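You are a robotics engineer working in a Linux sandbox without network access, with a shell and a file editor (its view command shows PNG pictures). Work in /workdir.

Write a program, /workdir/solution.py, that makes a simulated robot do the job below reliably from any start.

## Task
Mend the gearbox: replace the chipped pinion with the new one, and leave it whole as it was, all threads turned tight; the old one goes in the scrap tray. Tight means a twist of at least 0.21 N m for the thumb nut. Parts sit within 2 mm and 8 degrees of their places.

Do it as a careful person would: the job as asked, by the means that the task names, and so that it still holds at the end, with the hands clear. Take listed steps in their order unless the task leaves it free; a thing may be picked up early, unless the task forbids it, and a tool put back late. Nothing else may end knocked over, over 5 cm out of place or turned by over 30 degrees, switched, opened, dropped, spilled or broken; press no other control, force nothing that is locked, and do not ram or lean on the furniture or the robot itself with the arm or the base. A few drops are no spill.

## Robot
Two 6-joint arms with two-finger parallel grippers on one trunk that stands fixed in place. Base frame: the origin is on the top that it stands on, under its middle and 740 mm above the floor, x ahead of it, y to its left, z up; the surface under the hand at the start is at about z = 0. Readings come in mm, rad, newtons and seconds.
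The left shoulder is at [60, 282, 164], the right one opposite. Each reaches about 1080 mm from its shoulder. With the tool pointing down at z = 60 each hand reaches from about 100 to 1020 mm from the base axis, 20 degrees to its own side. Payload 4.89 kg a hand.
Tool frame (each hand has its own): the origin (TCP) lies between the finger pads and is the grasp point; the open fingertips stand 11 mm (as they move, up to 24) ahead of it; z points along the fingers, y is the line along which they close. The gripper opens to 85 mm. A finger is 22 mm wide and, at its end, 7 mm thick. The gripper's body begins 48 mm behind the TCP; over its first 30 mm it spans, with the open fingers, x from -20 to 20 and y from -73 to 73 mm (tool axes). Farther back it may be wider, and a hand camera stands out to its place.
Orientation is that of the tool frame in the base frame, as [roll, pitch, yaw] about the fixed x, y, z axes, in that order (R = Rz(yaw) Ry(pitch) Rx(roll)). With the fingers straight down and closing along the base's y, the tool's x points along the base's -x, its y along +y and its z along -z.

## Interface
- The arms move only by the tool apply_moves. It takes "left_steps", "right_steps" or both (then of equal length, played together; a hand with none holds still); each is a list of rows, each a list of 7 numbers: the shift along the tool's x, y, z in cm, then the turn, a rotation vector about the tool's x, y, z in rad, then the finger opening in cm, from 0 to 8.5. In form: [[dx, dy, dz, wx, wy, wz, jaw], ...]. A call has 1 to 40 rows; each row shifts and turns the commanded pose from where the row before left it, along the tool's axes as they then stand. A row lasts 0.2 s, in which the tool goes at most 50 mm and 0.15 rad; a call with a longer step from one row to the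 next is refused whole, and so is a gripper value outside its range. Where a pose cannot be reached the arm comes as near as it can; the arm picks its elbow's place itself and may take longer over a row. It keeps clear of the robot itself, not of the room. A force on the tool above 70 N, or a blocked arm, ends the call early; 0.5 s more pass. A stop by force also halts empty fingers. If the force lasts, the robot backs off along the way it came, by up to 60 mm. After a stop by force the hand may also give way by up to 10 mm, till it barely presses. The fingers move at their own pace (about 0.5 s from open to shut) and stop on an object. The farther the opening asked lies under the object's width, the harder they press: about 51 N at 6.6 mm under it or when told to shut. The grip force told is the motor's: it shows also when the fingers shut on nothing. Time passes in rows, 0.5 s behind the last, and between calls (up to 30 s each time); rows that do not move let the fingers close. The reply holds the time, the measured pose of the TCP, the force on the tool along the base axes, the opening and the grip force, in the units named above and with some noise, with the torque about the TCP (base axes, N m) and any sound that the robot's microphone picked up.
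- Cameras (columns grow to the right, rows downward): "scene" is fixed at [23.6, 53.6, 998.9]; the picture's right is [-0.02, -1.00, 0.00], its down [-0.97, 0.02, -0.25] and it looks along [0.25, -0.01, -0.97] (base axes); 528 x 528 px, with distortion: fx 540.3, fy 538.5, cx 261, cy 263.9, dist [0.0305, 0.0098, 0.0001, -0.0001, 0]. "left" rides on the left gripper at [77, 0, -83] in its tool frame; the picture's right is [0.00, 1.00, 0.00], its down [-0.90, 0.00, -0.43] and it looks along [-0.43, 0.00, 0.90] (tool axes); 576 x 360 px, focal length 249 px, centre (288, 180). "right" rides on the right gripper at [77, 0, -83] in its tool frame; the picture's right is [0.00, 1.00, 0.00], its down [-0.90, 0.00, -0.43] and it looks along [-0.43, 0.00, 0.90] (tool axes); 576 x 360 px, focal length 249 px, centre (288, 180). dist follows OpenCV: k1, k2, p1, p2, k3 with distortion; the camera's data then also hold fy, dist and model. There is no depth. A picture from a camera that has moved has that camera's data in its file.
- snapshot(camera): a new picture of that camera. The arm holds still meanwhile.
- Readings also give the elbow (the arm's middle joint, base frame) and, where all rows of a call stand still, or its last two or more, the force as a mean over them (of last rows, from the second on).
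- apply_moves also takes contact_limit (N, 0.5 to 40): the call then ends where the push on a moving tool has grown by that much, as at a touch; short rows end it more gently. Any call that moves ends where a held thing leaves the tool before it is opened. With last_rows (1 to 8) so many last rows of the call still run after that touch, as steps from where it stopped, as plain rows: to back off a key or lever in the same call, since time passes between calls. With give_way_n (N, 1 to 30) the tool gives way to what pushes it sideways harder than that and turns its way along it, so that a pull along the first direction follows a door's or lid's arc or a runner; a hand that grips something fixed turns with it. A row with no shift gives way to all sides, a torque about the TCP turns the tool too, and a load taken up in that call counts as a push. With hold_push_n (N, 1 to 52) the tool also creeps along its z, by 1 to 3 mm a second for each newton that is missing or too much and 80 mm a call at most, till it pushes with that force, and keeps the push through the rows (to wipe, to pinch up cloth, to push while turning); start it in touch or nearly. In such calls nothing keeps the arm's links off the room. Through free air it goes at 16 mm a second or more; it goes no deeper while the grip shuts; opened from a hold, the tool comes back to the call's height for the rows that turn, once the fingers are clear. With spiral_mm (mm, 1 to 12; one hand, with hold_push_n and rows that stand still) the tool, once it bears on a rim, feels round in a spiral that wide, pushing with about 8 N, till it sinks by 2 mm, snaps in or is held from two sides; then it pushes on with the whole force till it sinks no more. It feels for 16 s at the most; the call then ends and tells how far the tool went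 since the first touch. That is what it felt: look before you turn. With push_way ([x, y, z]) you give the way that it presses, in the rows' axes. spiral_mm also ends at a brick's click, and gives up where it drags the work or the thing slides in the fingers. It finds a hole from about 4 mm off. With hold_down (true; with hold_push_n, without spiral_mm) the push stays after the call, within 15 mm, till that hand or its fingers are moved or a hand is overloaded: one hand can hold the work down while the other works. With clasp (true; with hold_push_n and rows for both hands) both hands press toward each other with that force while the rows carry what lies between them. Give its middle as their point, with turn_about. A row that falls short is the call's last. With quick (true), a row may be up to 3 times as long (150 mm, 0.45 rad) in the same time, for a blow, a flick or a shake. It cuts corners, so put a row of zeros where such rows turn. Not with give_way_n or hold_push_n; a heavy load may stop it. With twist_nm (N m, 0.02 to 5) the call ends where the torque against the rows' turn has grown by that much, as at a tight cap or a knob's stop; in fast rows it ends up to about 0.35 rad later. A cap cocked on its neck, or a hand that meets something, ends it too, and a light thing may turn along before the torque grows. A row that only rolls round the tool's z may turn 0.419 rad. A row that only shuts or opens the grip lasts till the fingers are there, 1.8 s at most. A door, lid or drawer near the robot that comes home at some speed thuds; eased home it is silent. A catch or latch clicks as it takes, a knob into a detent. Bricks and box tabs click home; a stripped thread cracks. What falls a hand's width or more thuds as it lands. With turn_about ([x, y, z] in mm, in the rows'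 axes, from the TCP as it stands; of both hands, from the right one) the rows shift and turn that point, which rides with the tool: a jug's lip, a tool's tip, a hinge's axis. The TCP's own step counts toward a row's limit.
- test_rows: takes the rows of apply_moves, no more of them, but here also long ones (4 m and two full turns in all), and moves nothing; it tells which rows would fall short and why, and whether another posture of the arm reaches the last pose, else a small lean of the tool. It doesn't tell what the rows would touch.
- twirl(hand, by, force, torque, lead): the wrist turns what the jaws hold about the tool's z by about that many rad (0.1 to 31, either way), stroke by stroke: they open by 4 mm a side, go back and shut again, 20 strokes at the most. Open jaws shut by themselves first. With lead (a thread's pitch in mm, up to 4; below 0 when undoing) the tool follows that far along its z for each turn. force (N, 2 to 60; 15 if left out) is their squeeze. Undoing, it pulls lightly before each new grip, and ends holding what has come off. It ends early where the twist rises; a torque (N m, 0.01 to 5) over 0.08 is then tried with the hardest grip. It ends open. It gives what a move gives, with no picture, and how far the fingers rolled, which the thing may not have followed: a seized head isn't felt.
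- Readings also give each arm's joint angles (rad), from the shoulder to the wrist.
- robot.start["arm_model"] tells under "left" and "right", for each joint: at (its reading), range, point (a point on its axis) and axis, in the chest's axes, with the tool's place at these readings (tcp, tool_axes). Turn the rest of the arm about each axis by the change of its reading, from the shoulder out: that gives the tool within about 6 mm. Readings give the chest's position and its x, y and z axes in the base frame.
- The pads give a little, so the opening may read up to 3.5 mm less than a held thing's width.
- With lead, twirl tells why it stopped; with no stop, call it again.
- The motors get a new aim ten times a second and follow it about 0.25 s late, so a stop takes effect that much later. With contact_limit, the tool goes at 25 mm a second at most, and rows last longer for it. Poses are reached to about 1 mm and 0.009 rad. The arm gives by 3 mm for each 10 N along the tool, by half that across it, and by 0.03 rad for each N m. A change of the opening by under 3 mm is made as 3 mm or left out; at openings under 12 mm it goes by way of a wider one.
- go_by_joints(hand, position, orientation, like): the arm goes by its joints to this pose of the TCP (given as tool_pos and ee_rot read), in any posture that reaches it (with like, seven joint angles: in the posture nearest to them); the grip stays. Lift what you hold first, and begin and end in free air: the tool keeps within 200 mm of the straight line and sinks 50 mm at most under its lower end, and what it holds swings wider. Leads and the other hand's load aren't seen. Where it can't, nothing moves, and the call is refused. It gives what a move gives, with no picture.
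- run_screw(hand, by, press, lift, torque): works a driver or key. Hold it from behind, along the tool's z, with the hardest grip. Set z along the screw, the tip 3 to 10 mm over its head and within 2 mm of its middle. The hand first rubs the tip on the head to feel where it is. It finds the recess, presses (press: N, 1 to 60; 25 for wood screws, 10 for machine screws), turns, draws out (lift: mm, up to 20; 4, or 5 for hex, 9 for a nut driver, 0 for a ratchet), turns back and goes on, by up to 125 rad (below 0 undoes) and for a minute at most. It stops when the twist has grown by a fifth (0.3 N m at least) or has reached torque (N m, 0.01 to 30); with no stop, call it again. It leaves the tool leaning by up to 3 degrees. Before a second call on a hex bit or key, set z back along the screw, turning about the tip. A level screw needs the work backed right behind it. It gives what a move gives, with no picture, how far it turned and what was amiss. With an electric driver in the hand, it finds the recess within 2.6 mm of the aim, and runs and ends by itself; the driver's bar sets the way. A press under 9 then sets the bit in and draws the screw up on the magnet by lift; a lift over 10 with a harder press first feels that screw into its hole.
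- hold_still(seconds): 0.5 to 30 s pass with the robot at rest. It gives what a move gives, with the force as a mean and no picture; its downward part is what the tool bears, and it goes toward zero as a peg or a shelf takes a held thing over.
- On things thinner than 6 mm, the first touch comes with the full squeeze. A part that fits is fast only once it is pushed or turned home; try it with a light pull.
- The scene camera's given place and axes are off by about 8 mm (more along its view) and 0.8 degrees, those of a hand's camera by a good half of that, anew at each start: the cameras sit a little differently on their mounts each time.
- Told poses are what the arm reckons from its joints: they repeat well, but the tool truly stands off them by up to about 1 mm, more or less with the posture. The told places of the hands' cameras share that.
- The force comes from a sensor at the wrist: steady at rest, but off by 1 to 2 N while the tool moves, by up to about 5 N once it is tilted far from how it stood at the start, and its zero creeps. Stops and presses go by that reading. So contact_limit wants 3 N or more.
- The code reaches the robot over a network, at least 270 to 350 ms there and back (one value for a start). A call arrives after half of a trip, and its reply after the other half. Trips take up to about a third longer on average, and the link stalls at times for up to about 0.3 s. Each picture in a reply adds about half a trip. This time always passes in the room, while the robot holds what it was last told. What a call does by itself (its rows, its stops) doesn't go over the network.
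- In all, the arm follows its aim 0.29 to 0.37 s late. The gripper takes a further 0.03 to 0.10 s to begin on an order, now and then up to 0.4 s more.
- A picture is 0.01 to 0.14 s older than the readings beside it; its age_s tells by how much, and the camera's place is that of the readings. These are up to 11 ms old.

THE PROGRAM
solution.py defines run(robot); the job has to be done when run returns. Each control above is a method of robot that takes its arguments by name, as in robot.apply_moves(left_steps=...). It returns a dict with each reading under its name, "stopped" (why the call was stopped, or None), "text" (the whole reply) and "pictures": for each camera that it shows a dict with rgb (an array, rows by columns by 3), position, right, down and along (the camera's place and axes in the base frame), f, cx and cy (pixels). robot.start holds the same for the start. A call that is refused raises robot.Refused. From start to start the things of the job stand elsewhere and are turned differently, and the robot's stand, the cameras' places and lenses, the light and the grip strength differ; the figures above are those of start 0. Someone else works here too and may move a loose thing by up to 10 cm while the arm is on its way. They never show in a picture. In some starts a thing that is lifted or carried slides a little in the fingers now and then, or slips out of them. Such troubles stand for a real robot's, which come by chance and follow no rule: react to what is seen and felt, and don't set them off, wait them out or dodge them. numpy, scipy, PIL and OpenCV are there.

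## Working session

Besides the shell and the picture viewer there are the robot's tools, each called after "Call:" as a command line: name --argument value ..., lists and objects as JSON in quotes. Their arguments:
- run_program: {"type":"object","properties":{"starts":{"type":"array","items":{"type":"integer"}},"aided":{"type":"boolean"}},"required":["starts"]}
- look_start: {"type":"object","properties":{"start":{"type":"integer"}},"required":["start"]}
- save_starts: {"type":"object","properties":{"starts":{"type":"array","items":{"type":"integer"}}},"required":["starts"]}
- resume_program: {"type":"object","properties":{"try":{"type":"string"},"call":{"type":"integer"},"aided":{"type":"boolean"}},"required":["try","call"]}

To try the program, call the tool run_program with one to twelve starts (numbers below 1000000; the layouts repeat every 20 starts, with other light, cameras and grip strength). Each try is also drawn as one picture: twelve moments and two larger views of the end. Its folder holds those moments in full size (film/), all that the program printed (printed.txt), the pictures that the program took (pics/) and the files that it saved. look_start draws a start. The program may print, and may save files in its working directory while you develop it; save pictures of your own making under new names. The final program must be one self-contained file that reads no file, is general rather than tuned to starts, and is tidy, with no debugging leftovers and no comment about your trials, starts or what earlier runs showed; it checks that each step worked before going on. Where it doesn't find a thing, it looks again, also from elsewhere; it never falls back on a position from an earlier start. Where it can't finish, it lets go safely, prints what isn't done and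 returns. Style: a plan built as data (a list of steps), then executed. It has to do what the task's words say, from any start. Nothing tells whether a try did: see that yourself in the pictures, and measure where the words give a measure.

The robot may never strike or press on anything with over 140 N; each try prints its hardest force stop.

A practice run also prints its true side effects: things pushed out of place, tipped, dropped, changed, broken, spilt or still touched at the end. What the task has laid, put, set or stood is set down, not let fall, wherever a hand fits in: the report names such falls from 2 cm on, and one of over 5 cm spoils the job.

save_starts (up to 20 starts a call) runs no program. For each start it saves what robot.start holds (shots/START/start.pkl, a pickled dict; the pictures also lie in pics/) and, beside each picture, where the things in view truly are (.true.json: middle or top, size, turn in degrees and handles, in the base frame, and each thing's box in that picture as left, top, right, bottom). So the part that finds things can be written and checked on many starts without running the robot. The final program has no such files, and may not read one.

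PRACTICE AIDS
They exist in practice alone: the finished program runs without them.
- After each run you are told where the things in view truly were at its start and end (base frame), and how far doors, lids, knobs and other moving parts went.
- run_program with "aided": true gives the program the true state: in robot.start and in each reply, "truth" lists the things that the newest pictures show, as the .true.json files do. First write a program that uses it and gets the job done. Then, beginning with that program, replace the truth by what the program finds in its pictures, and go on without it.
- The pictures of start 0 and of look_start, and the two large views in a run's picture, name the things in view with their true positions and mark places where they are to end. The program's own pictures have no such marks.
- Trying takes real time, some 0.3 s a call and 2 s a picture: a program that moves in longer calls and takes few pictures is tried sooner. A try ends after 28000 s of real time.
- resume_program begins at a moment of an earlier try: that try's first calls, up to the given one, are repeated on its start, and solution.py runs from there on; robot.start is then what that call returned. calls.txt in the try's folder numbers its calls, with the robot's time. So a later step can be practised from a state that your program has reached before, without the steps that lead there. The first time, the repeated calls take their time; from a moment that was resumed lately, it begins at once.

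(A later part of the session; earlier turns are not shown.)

```bash
cd /workdir/dev; ls; cat build.sh; cat x6.py; wc -l src/*
```

```text
base0.py
base1.py
build.sh
dd.py
e1.py
e10.py
e11.py
e12.py
e2.py
e3.py
e4.py
e5.py
e6.py
e7.py
e8.py
e9.py
ed.py
ev.py
final_029.py
hooks.py
lg.py
m106.png
m108.png
m112.png
main.py
mont.py
off.py
s1.py
src
src_023
src_025
src_027
src_029
src_before_recovery
t1.py
t10.py
t11.py
t12.py
t13.py
t14.py
t15.py
t16.py
t17.py
t18.py
t19.py
t2.py
t20.py
t21.py
t22.py
t23.py
t3.py
t30.py
t31.py
t4.py
t40.py
t41.pkl
t41.py
t42.py
t5.py
t6.py
t7.py
t8.py
t9.py
t_cal.py
ta.py
te.py
tl.py
unused.py
x1.py
x2.py
x3.py
x4.py
x5.py
x6.py
#!/bin/bash
cd /workdir/dev; cat src/*.py > main.py; cat main.py "$@" > ../solution.py; python3 -c "exec(open('/workdir/solution.py').read())"; rm -f log.txt; wc -l main.py

# ---- deliberate slips on or just over the seat
_R={}
def _rng(self):
    if 'rng' not in _R: _R['rng']=np.random.default_rng(int(abs(self.robot.start['left_tool_pos'][0]*1000+self.robot.start['right_tool_pos'][1]*77))+SEED); _R['done']=set()
    return _R['rng']
def _due(self,kind,p):
    key=(_S['step'],kind); rng=_rng(self)
    if key in _R['done']: return False
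    _R['done'].add(key); return rng.random()<p
def _slip(self,up):
    p=self.held; at=self.arm.tool@p.grasp; self.arm.jaw=p.width+10; self.arm.play([self.arm.row()]*3)
    self.arm.move([raised(self.arm.tool,up)],step=15.); self.arm.jaw=0.; self.arm.play([self.arm.row()]); L('DROPPED',p.name,_d(at)); _S['quiet']=1
    self.arm.stopped='left the tool'; self.check_held()
_lift=Job.lift
def _l(self):
    p=self.held
    if p.seat is not None and np.linalg.norm((self.arm.tool@p.grasp-p.seat)[:2,3])<6 and _due(self,'lift',P_DROP):
        h=_rng(self).choice([0,0,_rng(self).uniform(0,p.entry+8-(self.arm.tool@p.grasp)[2,3])])
        if h>0: self.arm.move([raised(self.arm.aim,h)],step=15.)
        _slip(self,30)
    return _lift(self)
Job.lift=_l
_hb=Job.holds_by_thread
def _h(self,rows):
    r=_hb(self,rows)
    if r and _due(self,'thread%d'%(_S['n']//6),0.08): self.arm.play([self.arm.row((0,0,PULL))]); _slip(self,30)
    return r
Job.holds_by_thread=_h
_pr=Job.present
def _p(self,yaw=None):
    tool=_pr(self,yaw)
    if _due(self,'present',P_DROP):
        self.arm.move([raised(tool,self.arm.aim[2,3]-tool[2,3]-_rng(self).uniform(0,9))],step=3.); _slip(self,30)
    return tool
Job.present=_p
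P_DROP,SEED=0.45,11
  127 src/10_geometry.py
  137 src/20_shapes.py
  312 src/30_vision.py
  118 src/40_arm.py
   56 src/50_bench.py
  793 src/60_job.py
 1543 total
```

```bash
cd /workdir/dev; cat src/60_job.py
```

```text
# ---------------------------------------------------------------------------------------------------------------------
# The job.

LOOKOUTS = [(400, 470, 320), (260, 130, 360), (230, -100, 280)]
MORE_LOOKOUTS = [(170, 30, 260, 0), (400, -200, 330, -40), (300, 300, 330, 40), (250, -150, 280, -90),
                 (400, 560, 320, 90)]
AT_REST, OPEN_GROUND = (270, -140, 700), np.array([330.0, 60.0])
HOVER, CARRY_HEIGHT, STEEPEST_LEAN = 32.0, 38.0, 62.0
FINGER_ROOM, LEAST_FINGER_ROOM = 13.0, 8.0
CERTAIN, SURE, LIKELY, HIDDEN, BETTER = 0.75, 0.6, 0.4, 0.13, 0.12
STROKE, STROKE_ROWS = 300.0, 13
PULL, TIGHT, SNAP_FORCE, HARDEST_PULL = 4.0, 0.4, 52.0, 50.0


@dataclass(eq=False)
class Part:
    name: str
    shape: Shape
    placed: np.ndarray
    seat: np.ndarray = None
    entry: float = 0.0
    seat_yaw: float = 0.0
    grasp: np.ndarray = None
    width: float = 0.0
    lost: bool = False
    tight: bool = False

    @property
    def on_axis(self):
        """Whether it sits on its shaft, pin or stud, home or not."""
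        if self.lost or self.seat is None:
            return False
        off = inverse(self.seat) @ self.placed
        return (np.linalg.norm(off[:2, 3]) < 3.5 and tilt_of(off) < 12 and self.placed[2, 3] < self.entry + 3
                and (self.shape.round or abs(wrap(yaw_of(off), self.shape.period)) < 8))

    @property
    def home(self):
        return self.on_axis and self.placed[2, 3] < self.seat[2, 3] + 2.5

    @property
    def stands(self):
        """Whether it stands on its foot on the bench."""
        return not self.lost and self.placed[2, 3] < 3 and tilt_of(self.placed) < 7

    @property
    def middle(self):
        return apply(self.placed, self.shape.middle)

    @property
    def solids(self):
        return [apply(self.placed, solid) for solid in self.shape.walls or self.shape.solids]


def lean_of(tool):
    return tilt_of(tool @ DOWN)


def by_yaw(tools, yaw):
    """The poses of the hand, each with how far it is turned from that yaw as its cost."""
    return [(abs(wrap(yaw_of(tool @ DOWN) - yaw)), tool) for tool in tools]


def best_rest(shape, grasp, hand):
    """How a thing that is held so is best left on a flat top, the nearer to upright the better: (cost, its pose)."""
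    leans = np.arange(-STEEPEST_LEAN, STEEPEST_LEAN + 1)
    ups = np.array([np.sin(np.radians(leans)), 0 * leans, -np.cos(np.radians(leans))])
    tilts, stays = np.degrees(np.arccos(np.clip(grasp[:3, 2] @ ups, -1, 1))), np.array(shape.rests[1:])
    heights = -(apply(grasp, shape.corners) @ ups).min(0)
    falls = np.maximum(0, -(hand @ ups).min(0) - heights)
    costs = np.where(tilts < shape.rests[0], tilts, (stays + 6 * np.abs(tilts[:, None] - stays)).min(1))
    costs += 10 * falls + 0.1 * np.abs(leans)
    best = np.argmin(costs)
    placed = pose(z=heights[best] + falls[best], about_y=leans[best]) @ DOWN @ grasp
    return costs[best], pose(yaw=-yaw_of(placed)) @ pose(*-apply(placed, shape.middle)[:2]) @ placed


def ways_to_right(shape, placed):
    """For each width at which a thing that lies so can be taken: (cost, pose of the hand), the cheapest first."""
    ways = {}
    for pinch, depth in ((pinch, depth) for pinch in shape.pinches for depth in pinch.depths):
        hand = hand_cloud(pinch.width, pinch.width + LEAST_FINGER_ROOM)
        for hold in pinch.tools(depth):
            tool = placed @ hold
            if lean_of(tool) < STEEPEST_LEAN and abs(tool[2, 1]) < 0.45 and apply(tool, hand)[:, 2].min() > -0.5:
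                cost = (3 * best_rest(shape, inverse(hold), hand)[0] + 0.3 * lean_of(tool) + 150 * abs(tool[2, 1])
                        + np.linalg.norm(apply(hold, [0, 0, fingertip(pinch.width) - 10]) - shape.middle) - 3 * depth)
                ways.setdefault(pinch.width, []).append((cost, tool))
    return [(width, sorted(options, key=lambda option: option[0])) for width, options in ways.items()]


class Job:
    def __init__(self, robot):
        self.robot, self.arm, self.idle = robot, Arm(robot, 'left'), Arm(robot, 'right')
        self.lens, self.bench = Lens(), Bench()
        self.parts, self.fixed, self.overview, self.pins = {}, [], [], []
        self.frame = self.held = None

    # Looking.

    def look(self):
        picture = self.robot.snapshot(camera=self.arm.hand)['pictures'][self.arm.hand]
        return View(picture, self.arm.tool, self.arm.opening, self.lens)

    def look_from(self, tool):
        """A view from there, from higher up if something is in the way, or from as near as the arm comes."""
        self.arm.move(self.route(self.above_all(tool)))
        self.check_held()
        return self.look()

    def look_at(self, place, height, wrist):
        """A view of that place from above with the wrist so turned; from farther off where the hand does not reach."""
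        away = unit(OPEN_GROUND - place[:2])
        for distance in (0, 50, 100, 170):
            x, y, z = *(place[:2] + distance * away), height + distance / 2
            tool = self.above_all(hand_at(x, y, z, self.arm.swing(hand_at(x, y, z)) + wrist))
            if self.arm.reaches(self.route(tool)):
                return self.look_from(tool)
        return self.look()

    def overviews(self):
        """The wide views taken so far, and then new ones."""
        yield from self.overview[len(LOOKOUTS) - 1::-1]
        for place in MORE_LOOKOUTS:
            yield self.look_from(hand_at(*place))

    def could_be(self, part, placed):
        """Whether a thing seen there is not already accounted for as something else."""
        middle = apply(placed, part.shape.middle)
        twins = [other for other in self.parts.values() if other is not part and other.shape is part.shape]
        return (all(np.linalg.norm(twin.middle - middle) > 0.8 * part.shape.radius for twin in twins)
                and self.bench.read(self.bench.clutter, middle) < 30)

    def sight(self, part, view, span):
        """Looks in this view for the part standing where it was last seen, or else within the span; True if found."""
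        def guesses():
            yield part.placed
            yield from likely_places(part.shape, [view], part.placed[:2, 3], span)

        def merit(result):
            return self.could_be(part, result.placed) * (result.score + HIDDEN * bool(self.held))
        best = first_good((best_fit(part.shape, guess, [view]) for guess in guesses()), merit, CERTAIN)
        if merit(best) > SURE:
            part.placed = best.placed
        return merit(best) > SURE

    def examine(self, part, place):
        """Looks closely from three sides whether the part lies about there, whichever way up; True if it does."""
        views = [self.look_at(place, 135 + 0.7 * part.shape.radius, wrist) for wrist in (-120, 0, 120)]
        if part.seat is not None and self.measure_on_axis(part, views):
            return True
        shape, heights = part.shape, self.bench.heights(self.solids(without=part), margin=3)
        ground = self.bench.read(heights, place + np.vstack([circle(40), circle(90), [(0, 0)]])).max()
        guesses = likely_places(shape, views, place, 60 + shape.radius, np.arange(0, min(ground, SHAFT_TOP) + 6, 10))

        def merit(result):
            lowest = shape.lowest(result.placed)
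            support = self.bench.read(heights, apply(result.placed, shape.cloud)).max()
            afloat = max(0, -lowest - 1.5, lowest - support - 2)
            inside = np.linalg.norm((result.placed - self.frame)[:2, 3]) < 60
            return self.could_be(part, result.placed) * (result.score + HIDDEN * inside - 0.04 * afloat)

        def attempts():
            plausible = [guess for guess in guesses if self.could_be(part, guess)]
            for guess, higher in itertools.product(plausible[:3], (0, 14, -14)):
                if not higher or 0 < guess[2, 3] + higher < ground + 10:
                    yield max(fits_any_way(shape, raised(guess, higher), views), key=merit)
            yield best_fit(shape, part.placed, views, ON_AXIS)
        best = first_good(attempts(), merit, CERTAIN)
        if merit(best) <= SURE:
            return False
        part.placed, part.lost = best.placed, False
        if part.stands:
            part.placed = best_fit(shape, pose(*best.placed[:2, 3], yaw=yaw_of(best.placed)), views).placed
        return True

    def suspects(self, part):
        """Places where the part may be: its last one, its seat, and any patch of its colour on the bench."""
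        last, box = part.middle[:2], self.frame[:2, 3]
        yield last
        near = (self.look_at(place, 260, wrist) for place in (last, box) for wrist in (-90, 90))
        wide = (self.look_from(hand_at(*place)) for place in LOOKOUTS + MORE_LOOKOUTS)
        for view in itertools.chain(near, wide):
            guesses = likely_places(part.shape, [view], view.tool[:2, 3], 400, count=8)
            places = [guess[:2, 3] for guess in guesses if self.could_be(part, guess) and guess[0, 3] > 30]
            yield from [place for place in places if 130 < np.linalg.norm(place - self.arm.base) < 880][:2]
        yield box

    def search(self, part):
        part.lost, examined = True, []
        if not self.held:
            self.arm.jaw = 85.0
        for place in self.suspects(part):
            if all(np.linalg.norm(place - other) > 40 for other in examined):
                examined.append(place)
                if self.examine(part, place):
                    return
        raise Trouble(f'the {part.name} is not to be seen')

    def locate(self, part):
        """Looks for a standing part from here, then from elsewhere; True if it is where it was thought to be."""
        expected = part.placed
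        if part.lost or not self.sight(part, self.look(), 130):
            self.search(part)
            return False
        points = [part.shape.middle] if part.shape.round else part.shape.cloud
        return np.linalg.norm(apply(part.placed, points) - apply(expected, points), axis=1).max() < 4

    def measure_on_axis(self, part, views):
        """Finds how high the part sits on its shaft, pin or stud; False if it is not seen there."""
        spreads = LEVEL if part.shape is BRIDGE else ON_AXIS
        best = closest(best_fit(part.shape, raised(part.seat, height), views, spreads)
                       for height in np.arange(0, part.entry - part.seat[2, 3] + 1, 6))
        if best.score > LIKELY:
            part.placed, part.lost = raised(best.placed, max(0, part.seat[2, 3] - best.placed[2, 3])), False
        return best.score > LIKELY

    def track_held(self, view):
        """Follows the held part where it has slid in the fingers, or has plainly tipped between the pads."""
        part, tool = self.held, self.arm.tool
        expected, pads = tool @ part.grasp, tool @ pose(z=fingertip(self.arm.opening) - 8)
        guesses = [raised(expected, -slide) @ pose(yaw=turn) for slide in (0, 5, 10)
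                   for turn in ((0, 7, -7) if part.shape is PINION else (0,))]
        slid, tipped = (closest(fit(part.shape, guess, [view], spreads, pivot=pads) for guess in guesses)
                        for spreads in (SLID, TIPPED))
        plainly = tilt_of(inverse(expected) @ tipped.placed) > 5 and tipped.score > slid.score + BETTER
        best = tipped if plainly else slid
        if best.score > max(LIKELY, agreement(part.shape, expected, [view]) + BETTER):
            part.grasp = inverse(tool) @ best.placed

    # Getting about.

    def solids(self, without=None):
        others = [part for part in self.parts.values() if part not in (self.held, without)]
        return self.fixed + [solid for part in others for solid in part.solids]

    def overlap(self, heights, tool, cloud):
        return self.bench.overlap(heights, np.vstack([apply(tool, cloud), self.arm.links(tool)]))

    def floors(self, tools):
        """For each pose of the hand, the height at which the arm and its load are well clear of all that is known."""
        cloud = hand_cloud(self.arm.jaw, self.arm.opening)
        if self.held:
            cloud = np.vstack([cloud, apply(self.held.grasp, self.held.shape.cloud)])
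        heights = np.maximum(self.bench.heights(self.solids(), margin=12) + 11, CARRY_HEIGHT)
        return np.array([tool[2, 3] + self.overlap(heights, tool, cloud) for tool in tools])

    def above_all(self, tool):
        return raised(tool, max(0, self.floors([tool])[0] - tool[2, 3]))

    def route(self, goal):
        """Waypoints to the goal: straight up, over all that is known to stand in the way, and straight down."""
        line = self.arm.round_base([self.arm.aim, *self.arm.between(self.arm.aim, goal, step=15.0)])
        own, floors = np.array([tool[2, 3] for tool in line]), self.floors(line)
        floors[[0, -1]] = np.maximum(floors, own)[[0, -1]]
        if not self.bench.bare.any():
            floors = np.maximum(floors, min(own[-1], Bench.TALLEST + 40))
        apart = np.abs(np.arange(len(line))[:, None] - np.arange(len(line)))
        levels = np.max(floors - 12.0 * np.maximum(apart - 1, 0), axis=1)
        way = [raised(tool, level - z) for tool, level, z in zip(line, levels, own)]
        rise = [way[0], STILL] if levels[0] > own[0] + 2 else []
        sink = [STILL, *self.arm.between(way[-1], goal, step=10.0)] if levels[-1] > own[-1] + 2 else [goal]
        return [*rise, *way[2:-1:2], way[-1], *sink]

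    def check_held(self):
        part = self.held
        if part and ('left the tool' in self.arm.stopped or self.arm.opening < part.width - 7):
            self.held, part.placed, part.lost = None, pose(*self.arm.tool[:2, 3]), True
            raise Trouble(f'the {part.name} has slipped out of the fingers')

    def play(self, rows, **options):
        """Runs the rows; False if a touch or a twist that was asked for ended them."""
        whole = self.arm.play(rows, **options)
        self.check_held()
        if not whole and not (options and 'asked' in self.arm.stopped):
            raise Trouble(self.arm.stopped or 'the hand does not reach there')
        return whole

    def move(self, waypoints, step=40.0, **options):
        return self.play(self.arm.rows(waypoints, step), **options)

    def set_jaw(self, opening):
        """The row that takes the fingers to this opening."""
        self.arm.jaw = opening
        return [self.arm.row()]

    def best_tool(self, options, width, without, room=FINGER_ROOM, dearest=1000):
        """Of these (cost, pose of the hand) the cheapest pose that is in reach and clear of other things, or None."""
        cloud = hand_cloud(width, width + room)
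        layers = [self.bench.heights(self.solids(without), margin) for margin in (0, 5, 12)]

        def full_cost(cost, tool):
            points = np.vstack([apply(tool, cloud), apply(tool @ pose(z=-HOVER / 2), cloud), self.arm.links(tool)])
            return cost + np.dot([self.bench.overlap(layer, points) > 0.5 for layer in layers], (1000, 150, 50))
        options = [(full_cost(cost, tool), tool) for cost, tool in options if self.arm.suits(tool)]
< truncated lines 297-470 >
...   angles = np.arange(17) * 45.0
        places = np.c_[heading(angles), np.sin(np.radians(angles / 2))] * width
        steps = np.diff(np.vstack([np.zeros(3), places, np.zeros((4, 3))]), axis=0)
        return [self.arm.row((x, y, 0), (0, 0, turn)) for x, y, turn in steps]

    def feel_in(self, short, yaw=None):
        """Lowers the held part onto its shaft, pin or stud, feeling about till it is no more than so far from home."""
        part = self.held
        for turn in (0, 0, 7, -7) if part.shape is PINION else (0, 0, 0):
            tool = self.present(yaw) @ pose(yaw=turn)
            above = raised(tool, self.arm.aim[2, 3] - tool[2, 3])
            self.move([above, STILL, STILL, raised(tool, -5)], step=3.0, contact_limit=6)
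            for width in (0.7, 1.5):
                if self.arm.tool[2, 3] > tool[2, 3] + short:
                    self.play(self.wiggle(width), hold_push_n=7)
            if self.arm.tool[2, 3] < tool[2, 3] + short:
                return
            part.placed = self.arm.tool @ part.grasp
        raise Trouble(f'the {part.name} does not go in')

    # Threads.

    def stroke(self, way):
        """Rows that turn the nut down (way 1) or up (way -1) by one stroke of the wrist."""
        turn = way * STROKE / STROKE_ROWS
        return [self.arm.row((0, 0, THREAD_PITCH * turn / 360), (0, 0, turn))] * STROKE_ROWS

    def new_hold(self, way, slack=0.0):
        """Rows that let go of the nut, turn the wrist back and grip again."""
        rows = [self.arm.row((0, 0, slack))] * (slack > 0) + self.set_jaw(NUT.grip.width + FINGER_ROOM - 2)
        rows += [self.arm.row(turn=(0, 0, -way * STROKE / STROKE_ROWS))] * STROKE_ROWS
        return rows + self.set_jaw(0.0)

    def holds_by_thread(self, rows):
        """Runs the rows and then tries the held nut with a light pull, which is left on."""
        self.play(rows + [self.arm.row((0, 0, -PULL / 2))] * 2 + [self.arm.row()] * 3)
        return self.arm.force[2] < -4.5

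    # The steps of the plan.

    def make_room(self):
        self.idle.move([raised(self.idle.aim, 480 - self.idle.aim[2, 3]), hand_at(*AT_REST)])

    def has_room(self):
        return self.idle.tool[2, 3] > AT_REST[2] - 100

    def find_gearbox(self):
        self.overview = [self.look_from(hand_at(*place)) for place in LOOKOUTS]
        self.lens.balance = colour_balance(self.overview)
        for view in self.overviews():
            view.channels.clear()
            frame = gearbox_in(view, view.tool[:2, 3])
            if frame is None:
                continue
            stations = [((0, -25, 190), -120), ((0, 0, 150), -50), ((-20, 25, 220), 20), ((0, 0, 160), 90)]
            self.arm.move([raised(hand_at(*frame[:2, 3], 0), self.arm.aim[2, 3])])
            views = [self.look_from(frame @ hand_at(*place, yaw)) for place, yaw in stations]
            members = [(PLATE, pose()), (KNOB, pose(z=KNOB_SEAT)), *((NUT, pose(*post, NUT_SEAT)) for post in POSTS)]
            frame = calibrate(views + self.overview[1:], frame, members)
            if min(agreement(shape, frame @ seat, views) for shape, seat in members) > SURE:
                self.overview += views
                return self.lay_out(frame)

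    def lay_out(self, frame):
        self.frame, self.fixed = frame, [apply(frame, solid) for solid in HOUSING]
        for name, shape, place, entry in [('knob', KNOB, (0, 0, KNOB_SEAT), SHAFT_TOP),
                                          ('left nut', NUT, (*POSTS[0], NUT_SEAT), STUD_TOP),
                                          ('right nut', NUT, (*POSTS[1], NUT_SEAT), STUD_TOP),
                                          ('bridge', BRIDGE, (0, 0, BRIDGE_SEAT), SHAFT_TOP),
                                          ('spider', SPIDER, (0, 0, SPIDER_SEAT), SHAFT_TOP)]:
            seat, yaw = frame @ pose(*place), yaw_of(frame) - (90 if shape is BRIDGE else 0)
            self.parts[name] = Part(name, shape, seat, seat, entry, yaw)

    def knows_gearbox(self):
        return self.frame is not None

    def survey_bench(self):
        for name, shape in (('tray', TRAY), ('new pinion', PINION)):
            part = Part(name, shape, pose(*self.frame[:2, 3]))
            if not any(self.sight(part, view, 450) for view in self.overviews()):
                raise Trouble(f'the {name} is not to be seen')
            self.parts[name] = part
        self.bench.learn(self.overview, self.solids())

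    def knows_bench(self):
        return bool(self.free_places(self.parts['bridge']))

    def take_hold(self, part, yaw=None):
        """Grips the part; if it is home, the place that it is seen at is noted as its seat."""
        home = part.home
        self.pick(part, yaw)
        if home and part.on_axis:
            part.seat = part.placed

    def take_off(self, part):
        self.take_hold(part)
        self.park()

    def unscrew(self, part):
        self.take_hold(part, yaw=self.arm.swing(part.seat) - STROKE / 2)
        for number in range(12):
            rows = (self.new_hold(-1, PULL) if number else []) + self.stroke(-1)
            caught = part.on_axis and self.holds_by_thread(rows)
            part.placed = self.arm.tool @ part.grasp
            if not caught:
                return self.park()
        raise Trouble(f'the {part.name} does not come off')

    def is_parked(self, part):
        if not part.on_axis:
            self.locate(part)
        return part.stands

    def find_pins(self):
        spider = self.parts['spider']
        views = [self.look_from(self.frame @ hand_at(20, 0, 135, yaw)) for yaw in (-60, 0)]
        best = closest(fit(SPIDER, spider.seat @ pose(yaw=turn), views) for turn in range(-60, 60, 12))
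        if best.score < LIKELY:
            raise Trouble('the spider is not seen in its place')
        spider.placed = spider.seat = pose(*spider.seat[:3, 3], yaw=yaw_of(best.placed))
        spider.seat_yaw = yaw_of(spider.seat)
        self.pins = [spider.seat @ pose(yaw=turn) @ pose(PIN_CIRCLE, 0, PINION_SEAT - SPIDER_SEAT)
                     for turn in (0, 120, -120)]
        self.fixed += [apply(pin, PIN) for pin in self.pins]
        self.parts.update({f'pinion {k}': Part('pinion', PINION, pin) for k, pin in enumerate(self.pins)})

    def knows_pins(self):
        return bool(self.pins)

    def find_chipped(self):
        view = self.look_from(self.frame @ hand_at(60, 0, 140))
        brownness = [np.median(sample(view.channel('brown') / (view.channel('light') + 10),
                                      view.pixels(apply(pin, at_height(circle(16), 14)))[None])) for pin in self.pins]
        order = np.argsort(brownness)
        if brownness[order[2]] < brownness[order[1]] + 0.12:
            raise Trouble('no pinion looks worn')
        pin = self.pins[order[2]]
        fits = [best_fit(shape, self.pins[k], [view], ON_AXIS) for k, shape in zip(order, (PINION, PINION, CHIPPED))]
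        phase = np.angle(sum(f.score ** 2 * np.exp(2j * np.pi * yaw_of(f.placed) / PINION.period) for f in fits))
        seat = pose(*pin[:3, 3], yaw=phase / (2 * np.pi) * PINION.period)
        inward = wrap(yaw_of(pin) + 180)
        yaw = min((inward, inward + 180), key=lambda yaw: abs(self.arm.wrist(hand_at(*pin[:3, 3], yaw))) > 140)
        self.parts['chipped pinion'] = Part('chipped pinion', CHIPPED, seat, seat, PIN_TOP, seat_yaw=yaw)
        del self.parts[f'pinion {order[2]}']
        new = self.parts['new pinion']
        new.seat, new.entry, new.seat_yaw = seat, PIN_TOP, yaw

    def knows_chipped(self):
        return 'chipped pinion' in self.parts

    def scrap(self, part):
        tray = self.parts['tray']
        if part.lost and self.is_scrapped(part):
            return
        self.pick(part)
        for _ in range(4):
            tools = [tray.placed @ pose(z=TRAY_FLOOR, yaw=turn) @ inverse(part.grasp) for turn in range(0, 360, 15)]
            tool = self.best_tool(by_yaw(tools, self.arm.swing(tools[0])), part.width, tray)
            if tool is None:
                raise Trouble('the hand does not reach the tray')
            self.lift()
            self.move(self.route(raised(tool, CARRY_HEIGHT + 10)), step=32.0)
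            if self.locate(tray):
                return self.set_down(tool @ part.grasp)
        raise Trouble('the tray is not where it was seen')

    def is_scrapped(self, part):
        """Whether something covers a pinion's share of the tray's red floor."""
        tray = self.parts['tray']
        view = self.look_at(tray.middle, 150, self.arm.wrist(self.arm.tool))
        if not self.sight(tray, view, 130):
            self.search(tray)
            view = self.look()
        floor = apply(tray.placed, np.mgrid[-50:51:2, -40:41:2, 8:9].reshape(3, -1).T)
        redness = sample(view.likeness('red'), view.pixels(floor[view.sees(floor)])[None])
        part.lost = np.mean(redness < 0.4 * np.percentile(redness, 80)) < 0.08
        if not part.lost:
            part.placed = tray.placed
        return not part.lost

    def put_in(self, part):
        self.pick(part)
        self.feel_in(short=3)
        self.release()

    def is_home(self, part):
        part.lost = not self.measure_on_axis(part, [self.look()])
        return part.home

    def screw_on(self, part):
        yaw = self.arm.swing(part.seat) + STROKE / 2
        self.pick(part, yaw)
        if not part.on_axis:
            self.feel_in(short=10, yaw=yaw)
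        for number in range(12):
            if number:
                self.play(self.new_hold(1, PULL * (number == 1)))
            if not self.play(self.stroke(1), twist_nm=0.12):
                break
            if number == 0 and not self.holds_by_thread([]):
                raise Trouble(f'the thread of the {part.name} has not caught')
        self.release()

    def tighten(self, part):
        self.pick(part, yaw_of(self.arm.tool @ DOWN))
        self.held = None
        self.arm.call('twirl', hand=self.arm.hand, by=16, force=40, torque=TIGHT, lead=THREAD_PITCH)
        part.tight = 'rose to the torque asked' in self.arm.text
        self.held = part
        self.release()

    def is_tight(self, part):
        return part.tight and self.is_home(part)

    def press_on(self, part):
        self.arm.jaw = 0.0
        tool = part.seat @ hand_at(0, 0, part.shape.height + fingertip(0))
        self.move(self.route(raised(tool, HOVER / 2)))
        self.move([raised(tool, 8), STILL, raised(tool, -4)], step=3.0, contact_limit=5)
        self.play([self.arm.row()] * 15, hold_push_n=SNAP_FORCE)
        part.tight = self.arm.heard.rfind('snap') > self.arm.heard.rfind('pop')
        self.move([raised(tool, HOVER / 2)], step=8.0)
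        self.play(self.set_jaw(part.width + FINGER_ROOM))

    def withdraw(self):
        self.move(self.route(raised(self.frame @ DOWN, 280)))

    def is_clear(self):
        return self.arm.tool[2, 3] > 250

    def let_go(self):
        """Leaves the hand empty and clear of everything; what cannot be parked is lowered where the hand is."""
        if self.held:
            try:
                return self.park()
            except Trouble as trouble:
                print(f'Could not put the part aside: {trouble}.')
        if self.held:
            self.arm.move([raised(self.arm.aim, -self.arm.aim[2, 3])], step=4.0, contact_limit=4)
            self.held.placed, self.held.lost, self.held = self.arm.tool @ self.held.grasp, True, None
        self.arm.play(self.set_jaw(min(85.0, max(self.arm.jaw, self.arm.opening + 10))))
        self.arm.move([raised(self.arm.aim, max(0, 150 - self.arm.aim[2, 3]))], step=20.0)


# ---------------------------------------------------------------------------------------------------------------------
# The plan.

@dataclass
class Step:
    words: str
    action: object
    check: object
    part: str = None


LOOKING_ROUND = [
    Step('draw the right arm out of the way', Job.make_room, Job.has_room),
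    Step('find the gearbox', Job.find_gearbox, Job.knows_gearbox),
    Step('find the tray, the new pinion and room for the parts', Job.survey_bench, Job.knows_bench),
]
OPENING = [
    Step('pull the knob off', Job.take_off, Job.is_parked, 'knob'),
    Step('undo the left nut', Job.unscrew, Job.is_parked, 'left nut'),
    Step('undo the right nut', Job.unscrew, Job.is_parked, 'right nut'),
    Step('lift the bridge off', Job.take_off, Job.is_parked, 'bridge'),
    Step('find the pins', Job.find_pins, Job.knows_pins),
    Step('lift the spider off', Job.take_off, Job.is_parked, 'spider'),
]
MENDING = [
    Step('find the chipped pinion', Job.find_chipped, Job.knows_chipped),
    Step('put the chipped pinion in the scrap tray', Job.scrap, Job.is_scrapped, 'chipped pinion'),
    Step('put the new pinion in', Job.put_in, Job.is_home, 'new pinion'),
]
CLOSING = [
    Step('put the spider back', Job.put_in, Job.is_home, 'spider'),
    Step('put the bridge back', Job.put_in, Job.is_home, 'bridge'),
    Step('screw the left nut on', Job.screw_on, Job.is_home, 'left nut'),
    Step('turn the left nut tight', Job.tighten, Job.is_tight, 'left nut'),
    Step('screw the right nut on', Job.screw_on, Job.is_home, 'right nut'),
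    Step('turn the right nut tight', Job.tighten, Job.is_tight, 'right nut'),
    Step('put the knob back', Job.put_in, Job.is_home, 'knob'),
    Step('press the knob home', Job.press_on, Job.is_tight, 'knob'),
    Step('take the hand away', Job.withdraw, Job.is_clear),
]
PLAN = LOOKING_ROUND + OPENING + MENDING + CLOSING
TRIES = 6


def digging_out(job, name, steps):
    """The steps that remain once this part has fallen into the gearbox: open that, fetch the part out, and go on."""
    opening = [step for step in OPENING if (job.parts[step.part].on_axis if step.part else not step.check(job))]
    fetching = Step(f'fetch the {name} out of the gearbox', Job.take_off, Job.is_parked, name)
    return [*opening, fetching, *(step for step in steps if step not in OPENING + CLOSING), *CLOSING]


def carry_out(job, step):
    arguments = [job.parts[step.part]] if step.part else []
    for _ in range(TRIES):
        try:
            step.action(job, *arguments)
            if step.check(job, *arguments):
                return True
            print(f'Could not {step.words}: the check failed.')
        except (Trouble, job.robot.Refused) as trouble:
            print(f'Could not {step.words}: {trouble}.')
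        try:
            job.let_go()
        except (Trouble, job.robot.Refused) as trouble:
            print(f'Could not clear the hand: {trouble}.')
    return False


def run(robot):
    job, steps = Job(robot), PLAN
    while steps:
        step = steps[0]
        if carry_out(job, step):
            steps = steps[1:]
        elif step.part and job.is_buried(job.parts[step.part]):
            steps = digging_out(job, step.part, steps)
        else:
            print('Not done: ' + '; '.join(left.words for left in steps) + '.')
            return
    print('The gearbox is mended.')
```

```bash
cd /workdir/dev; sed -n 295,472p src/60_job.py; ./build.sh hooks.py x6.py
```

```text
            return cost + np.dot([self.bench.overlap(layer, points) > 0.5 for layer in layers], (1000, 150, 50))
        options = [(full_cost(cost, tool), tool) for cost, tool in options if self.arm.suits(tool)]
        tools = [tool for cost, tool in sorted(options, key=lambda option: option[0]) if cost < dearest]
        return next((tool for tool in tools[:20] + tools[20:300:10] if self.arm.reaches(self.route(tool))), None)

    # Picking up and putting down.

    def approach(self, part, yaw):
        """Brings the open fingers over the part, first sought or stood up if need be; gives the pose for the grip."""
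        grip = part.shape.grip
        for _ in range(8):
            if part.lost:
                self.search(part)
            self.arm.jaw, expected = grip.width + FINGER_ROOM, part.placed
            if part.on_axis:
                tool = expected @ hand_at(0, 0, grip.height, yaw - yaw_of(expected))
                self.move(self.route(raised(tool, HOVER / 2)))
                return tool
            tools = [expected @ hand_at(0, 0, grip.height, turn) for turn in grip.yaws] if part.stands else []
            as_before = 0.0 if part.grasp is None else yaw_of(expected @ inverse(part.grasp) @ DOWN)
            tool = self.best_tool(by_yaw(tools, as_before), grip.width, part)
            if tool is None:
                self.stand_up(part)
                continue
            self.move(self.route(raised(tool, HOVER)))
            if self.locate(part):
                shift = pose(*(part.placed - expected)[:3, 3])
                return (shift if part.shape.round else part.placed @ inverse(expected)) @ tool
        raise Trouble(f'the {part.name} does not stand ready')

    def seize(self, part, tool, width):
        """Feels the open fingers down beside the part and shuts them."""
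        self.move([tool @ pose(z=-HOVER / 2), STILL, tool], step=4.0, contact_limit=5)
        down = np.linalg.norm((self.arm.tool - tool)[:3, 3]) < 3.5
        if down:
            self.play(self.set_jaw(0.0))
        if not down or abs(self.arm.opening + 1 - width) > 4:
            part.lost = True
            raise Trouble(f'the fingers have not got the {part.name}')
        self.held, part.grasp, part.width = part, inverse(self.arm.tool) @ part.placed, width

    def pick(self, part, yaw=None):
        self.seize(part, self.approach(part, part.seat_yaw if yaw is None else yaw), part.shape.grip.width)
        seen = fit(part.shape, part.placed, [self.look()], reaches=(4, 3, 2, 2))
        if seen.score > SURE and np.linalg.norm((seen.placed - part.placed)[:2, 3]) < (1.5 if part.on_axis else 6):
            part.placed, part.grasp = seen.placed, inverse(self.arm.tool) @ seen.placed

    def stand_up(self, part):
        """Takes the part as it lies and leaves it on the free bench, turned as far toward upright as the hand can."""
        part.lost = True
        for width, options in ways_to_right(part.shape, part.placed):
            tool = self.best_tool(options, width, part, LEAST_FINGER_ROOM)
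            if tool is not None:
                self.arm.jaw = width + LEAST_FINGER_ROOM
                self.move(self.route(raised(tool @ pose(z=-HOVER / 2), HOVER / 2)))
                self.seize(part, tool, width)
                return self.park()
        if self.is_buried(part):
            raise Trouble(f'the {part.name} has fallen into the gearbox')
        self.drag_clear(part)

    def is_buried(self, part):
        """Whether the part is lost in the gearbox while that is not yet open."""
        return (part.lost and part.shape.round and self.parts['spider'].on_axis
                and np.linalg.norm(part.middle[:2] - self.frame[:2, 3]) < 100)

    def drag_clear(self, part):
        """Presses the shut fingers on a part that they do not get round, and draws it toward open ground."""
        corners = apply(part.placed, part.shape.corners)
        top = corners[corners[:, 2] > corners[:, 2].max() - 1.5].mean(0)
        room = self.bench.distances(self.bench.heights(self.solids(without=part)) > corners[:, 2].min() + 5)
        ways = heading(np.arange(0, 360, 15))
        gaps = sum(np.minimum(self.bench.read(room, part.middle[:2] + step * ways), 60 + part.shape.radius)
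                   for step in (10, 25))
        way = np.append(ways[np.argmax(gaps + 5 * ways @ unit(OPEN_GROUND - top[:2]))], 0)
        options = [(abs(lean), pose(*top, yaw=yaw) @ pose(about_y=lean) @ hand_at(0, 0, fingertip(0)))
                   for yaw in range(0, 360, 15) for lean in (0, 15, -15, 30, -30)]
        tool = self.best_tool(options, 0.0, part, room=0.0)
        if tool is None:
            raise Trouble(f'the hand does not get at the {part.name}')
        self.arm.jaw = 0.0
        self.move(self.route(raised(tool, HOVER / 2)))
        self.move([raised(tool, 8), STILL, raised(tool, -4)], step=3.0, contact_limit=4)
        down = [float(share) for share in -tool[2, :3]]
        self.play([self.arm.row()] * 4 + [self.arm.row(2 * way @ tool[:3, :3])] * 12, hold_push_n=7, push_way=down)
        self.move([raised(self.arm.tool, HOVER)], step=10.0)

    def lift(self):
        """Draws the held part straight up, till it is clear of its shaft, pin or stud and nothing holds it back."""
        part = self.held
        if part.seat is None or np.linalg.norm((self.arm.tool @ part.grasp - part.seat)[:2, 3]) > 6:
            return
        self.move([raised(self.arm.aim, max(0, part.entry + 11 - (self.arm.tool @ part.grasp)[2, 3]))], step=15.0)
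        while self.arm.force[2] < -7:
            if self.arm.force[2] < -HARDEST_PULL:
                raise Trouble(f'the {part.name} is stuck')
            self.move([raised(self.arm.aim, 3)])

    def release(self):
        part, self.held = self.held, None
        part.placed = self.arm.tool @ part.grasp
        rows = self.set_jaw(part.width + FINGER_ROOM)
        self.play(rows + self.arm.rows([self.arm.tool, raised(self.arm.tool, HOVER)], step=12.0))

    def set_down(self, placed):
        """Lowers the held part, from above that place, till it stands."""
        part = self.held
        self.track_held(self.look())
        tool = placed @ inverse(part.grasp)
        above = raised(tool, self.arm.aim[2, 3] - tool[2, 3])
        rows = self.arm.rows([above, raised(tool, 6)], step=5.0) + [self.arm.row(tool[2, :3] * -2.0)] * 7
        self.play(rows, contact_limit=3)
        if (self.arm.tool @ part.grasp)[2, 3] > placed[2, 3] + 10:
            raise Trouble(f'something is in the way under the {part.name}')
        self.release()
        part.placed = pose(*part.middle[:2], placed[2, 3], yaw=yaw_of(part.placed))

    def free_places(self, part):
        """Places all over the bare bench for the part, best first: near, in easy reach and with room for the hand."""
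        bench = self.bench
        room = bench.distances(~bench.bare | (bench.heights(self.solids(without=part)) > 0))
        from_tall = bench.distances(bench.clutter > 40)
        spots = np.stack(np.meshgrid(np.arange(100, 620, 15.0), np.arange(-300, 700, 15.0)), -1).reshape(-1, 2)
        reach = np.linalg.norm(spots - self.arm.base, axis=1)
        from_robot = np.minimum(np.linalg.norm(spots, axis=1), np.linalg.norm(spots - self.idle.base, axis=1) - 100)
        common = (np.linalg.norm(spots - part.placed[:2, 3], axis=1) + 12 * np.maximum(0, 330 - reach)
                  + 3 * np.maximum(0, reach - 620) + 6 * np.maximum(0, 240 - from_robot)
                  + 3 * np.maximum(0, 130 - bench.read(from_tall, spots)))
        options = []
        for turn in (0, 45, -45, 90, -90) if part.shape is BRIDGE else (0,):
            turned = pose(yaw=yaw_of(part.placed) + turn)
            gap = bench.read(room, spots[:, None] + apply(turned, part.shape.cloud)[:, :2]).min(1)
            costs = common + 12 * np.maximum(0, 55 - gap) + abs(turn) / 2 + 1e4 * (gap <= 12)
            chosen = np.argsort(costs)[np.arange(26) ** 2]
            options += [(costs[k], pose(*spots[k]) @ turned) for k in chosen if gap[k] > 12]
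        return [placed for _, placed in sorted(options, key=lambda option: option[0])]

    def park(self):
        """Leaves the held part on the free bench; if not yet upright, then so that the hand can go on righting it."""
        part = self.held
        resting = best_rest(part.shape, part.grasp, hand_cloud(part.width))[1]
        next_ways = ways_to_right(part.shape, resting)[:1] if tilt_of(resting) > part.shape.rests[0] else []

        def can_go_on(spot, ways):
            return all(self.best_tool([(0, spot @ tool) for cost, tool in options[:12] if cost < options[0][0] + 50],
                                      width, part, LEAST_FINGER_ROOM, dearest=200) is not None
                       for width, options in ways)
        for ways, place in itertools.product((next_ways, []), self.free_places(part)):
            spots = [place @ pose(yaw=turn) for turn in range(0, 360, 180 if part.shape is BRIDGE else 30)]
            tools = [spot @ resting @ inverse(part.grasp) for spot in spots if can_go_on(spot, ways)]
            tool = self.best_tool(by_yaw(tools, yaw_of(self.arm.tool @ DOWN)), part.width, part, dearest=200)
            if tool is not None:
                self.lift()
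                self.move(self.route(raised(tool, CARRY_HEIGHT)), step=32.0)
                self.bench.use_up([apply(tool @ part.grasp, part.shape.corners)])
                return self.set_down(tool @ part.grasp)
        raise Trouble(f'there is no room for the {part.name}')

    def present(self, yaw=None):
        """Brings the held part over its seat; gives the hand's pose with the part home."""
        part = self.held
        yaw = part.seat_yaw if yaw is None else yaw
        turn = wrap(yaw - yaw_of(part.seat @ inverse(part.grasp) @ DOWN))
        if part.shape is not NUT:
            turn -= wrap(turn, part.shape.period)
        seat, clear = part.seat @ pose(yaw=turn), part.entry + 11 - part.seat[2, 3]
        self.lift()
        self.move(self.route(raised(seat, clear) @ inverse(part.grasp)), step=32.0)
        self.track_held(self.look())
        if tilt_of(self.arm.tool @ part.grasp) > 8:
            raise Trouble(f'the {part.name} has tilted in the fingers')
        return seat @ inverse(part.grasp)

    def wiggle(self, width):
        """Rows that take the hand twice round a small circle, with a slight turn to and fro."""
        angles = np.arange(17) * 45.0
        places = np.c_[heading(angles), np.sin(np.radians(angles / 2))] * width
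        steps = np.diff(np.vstack([np.zeros(3), places, np.zeros((4, 3))]), axis=0)
1543 main.py
```

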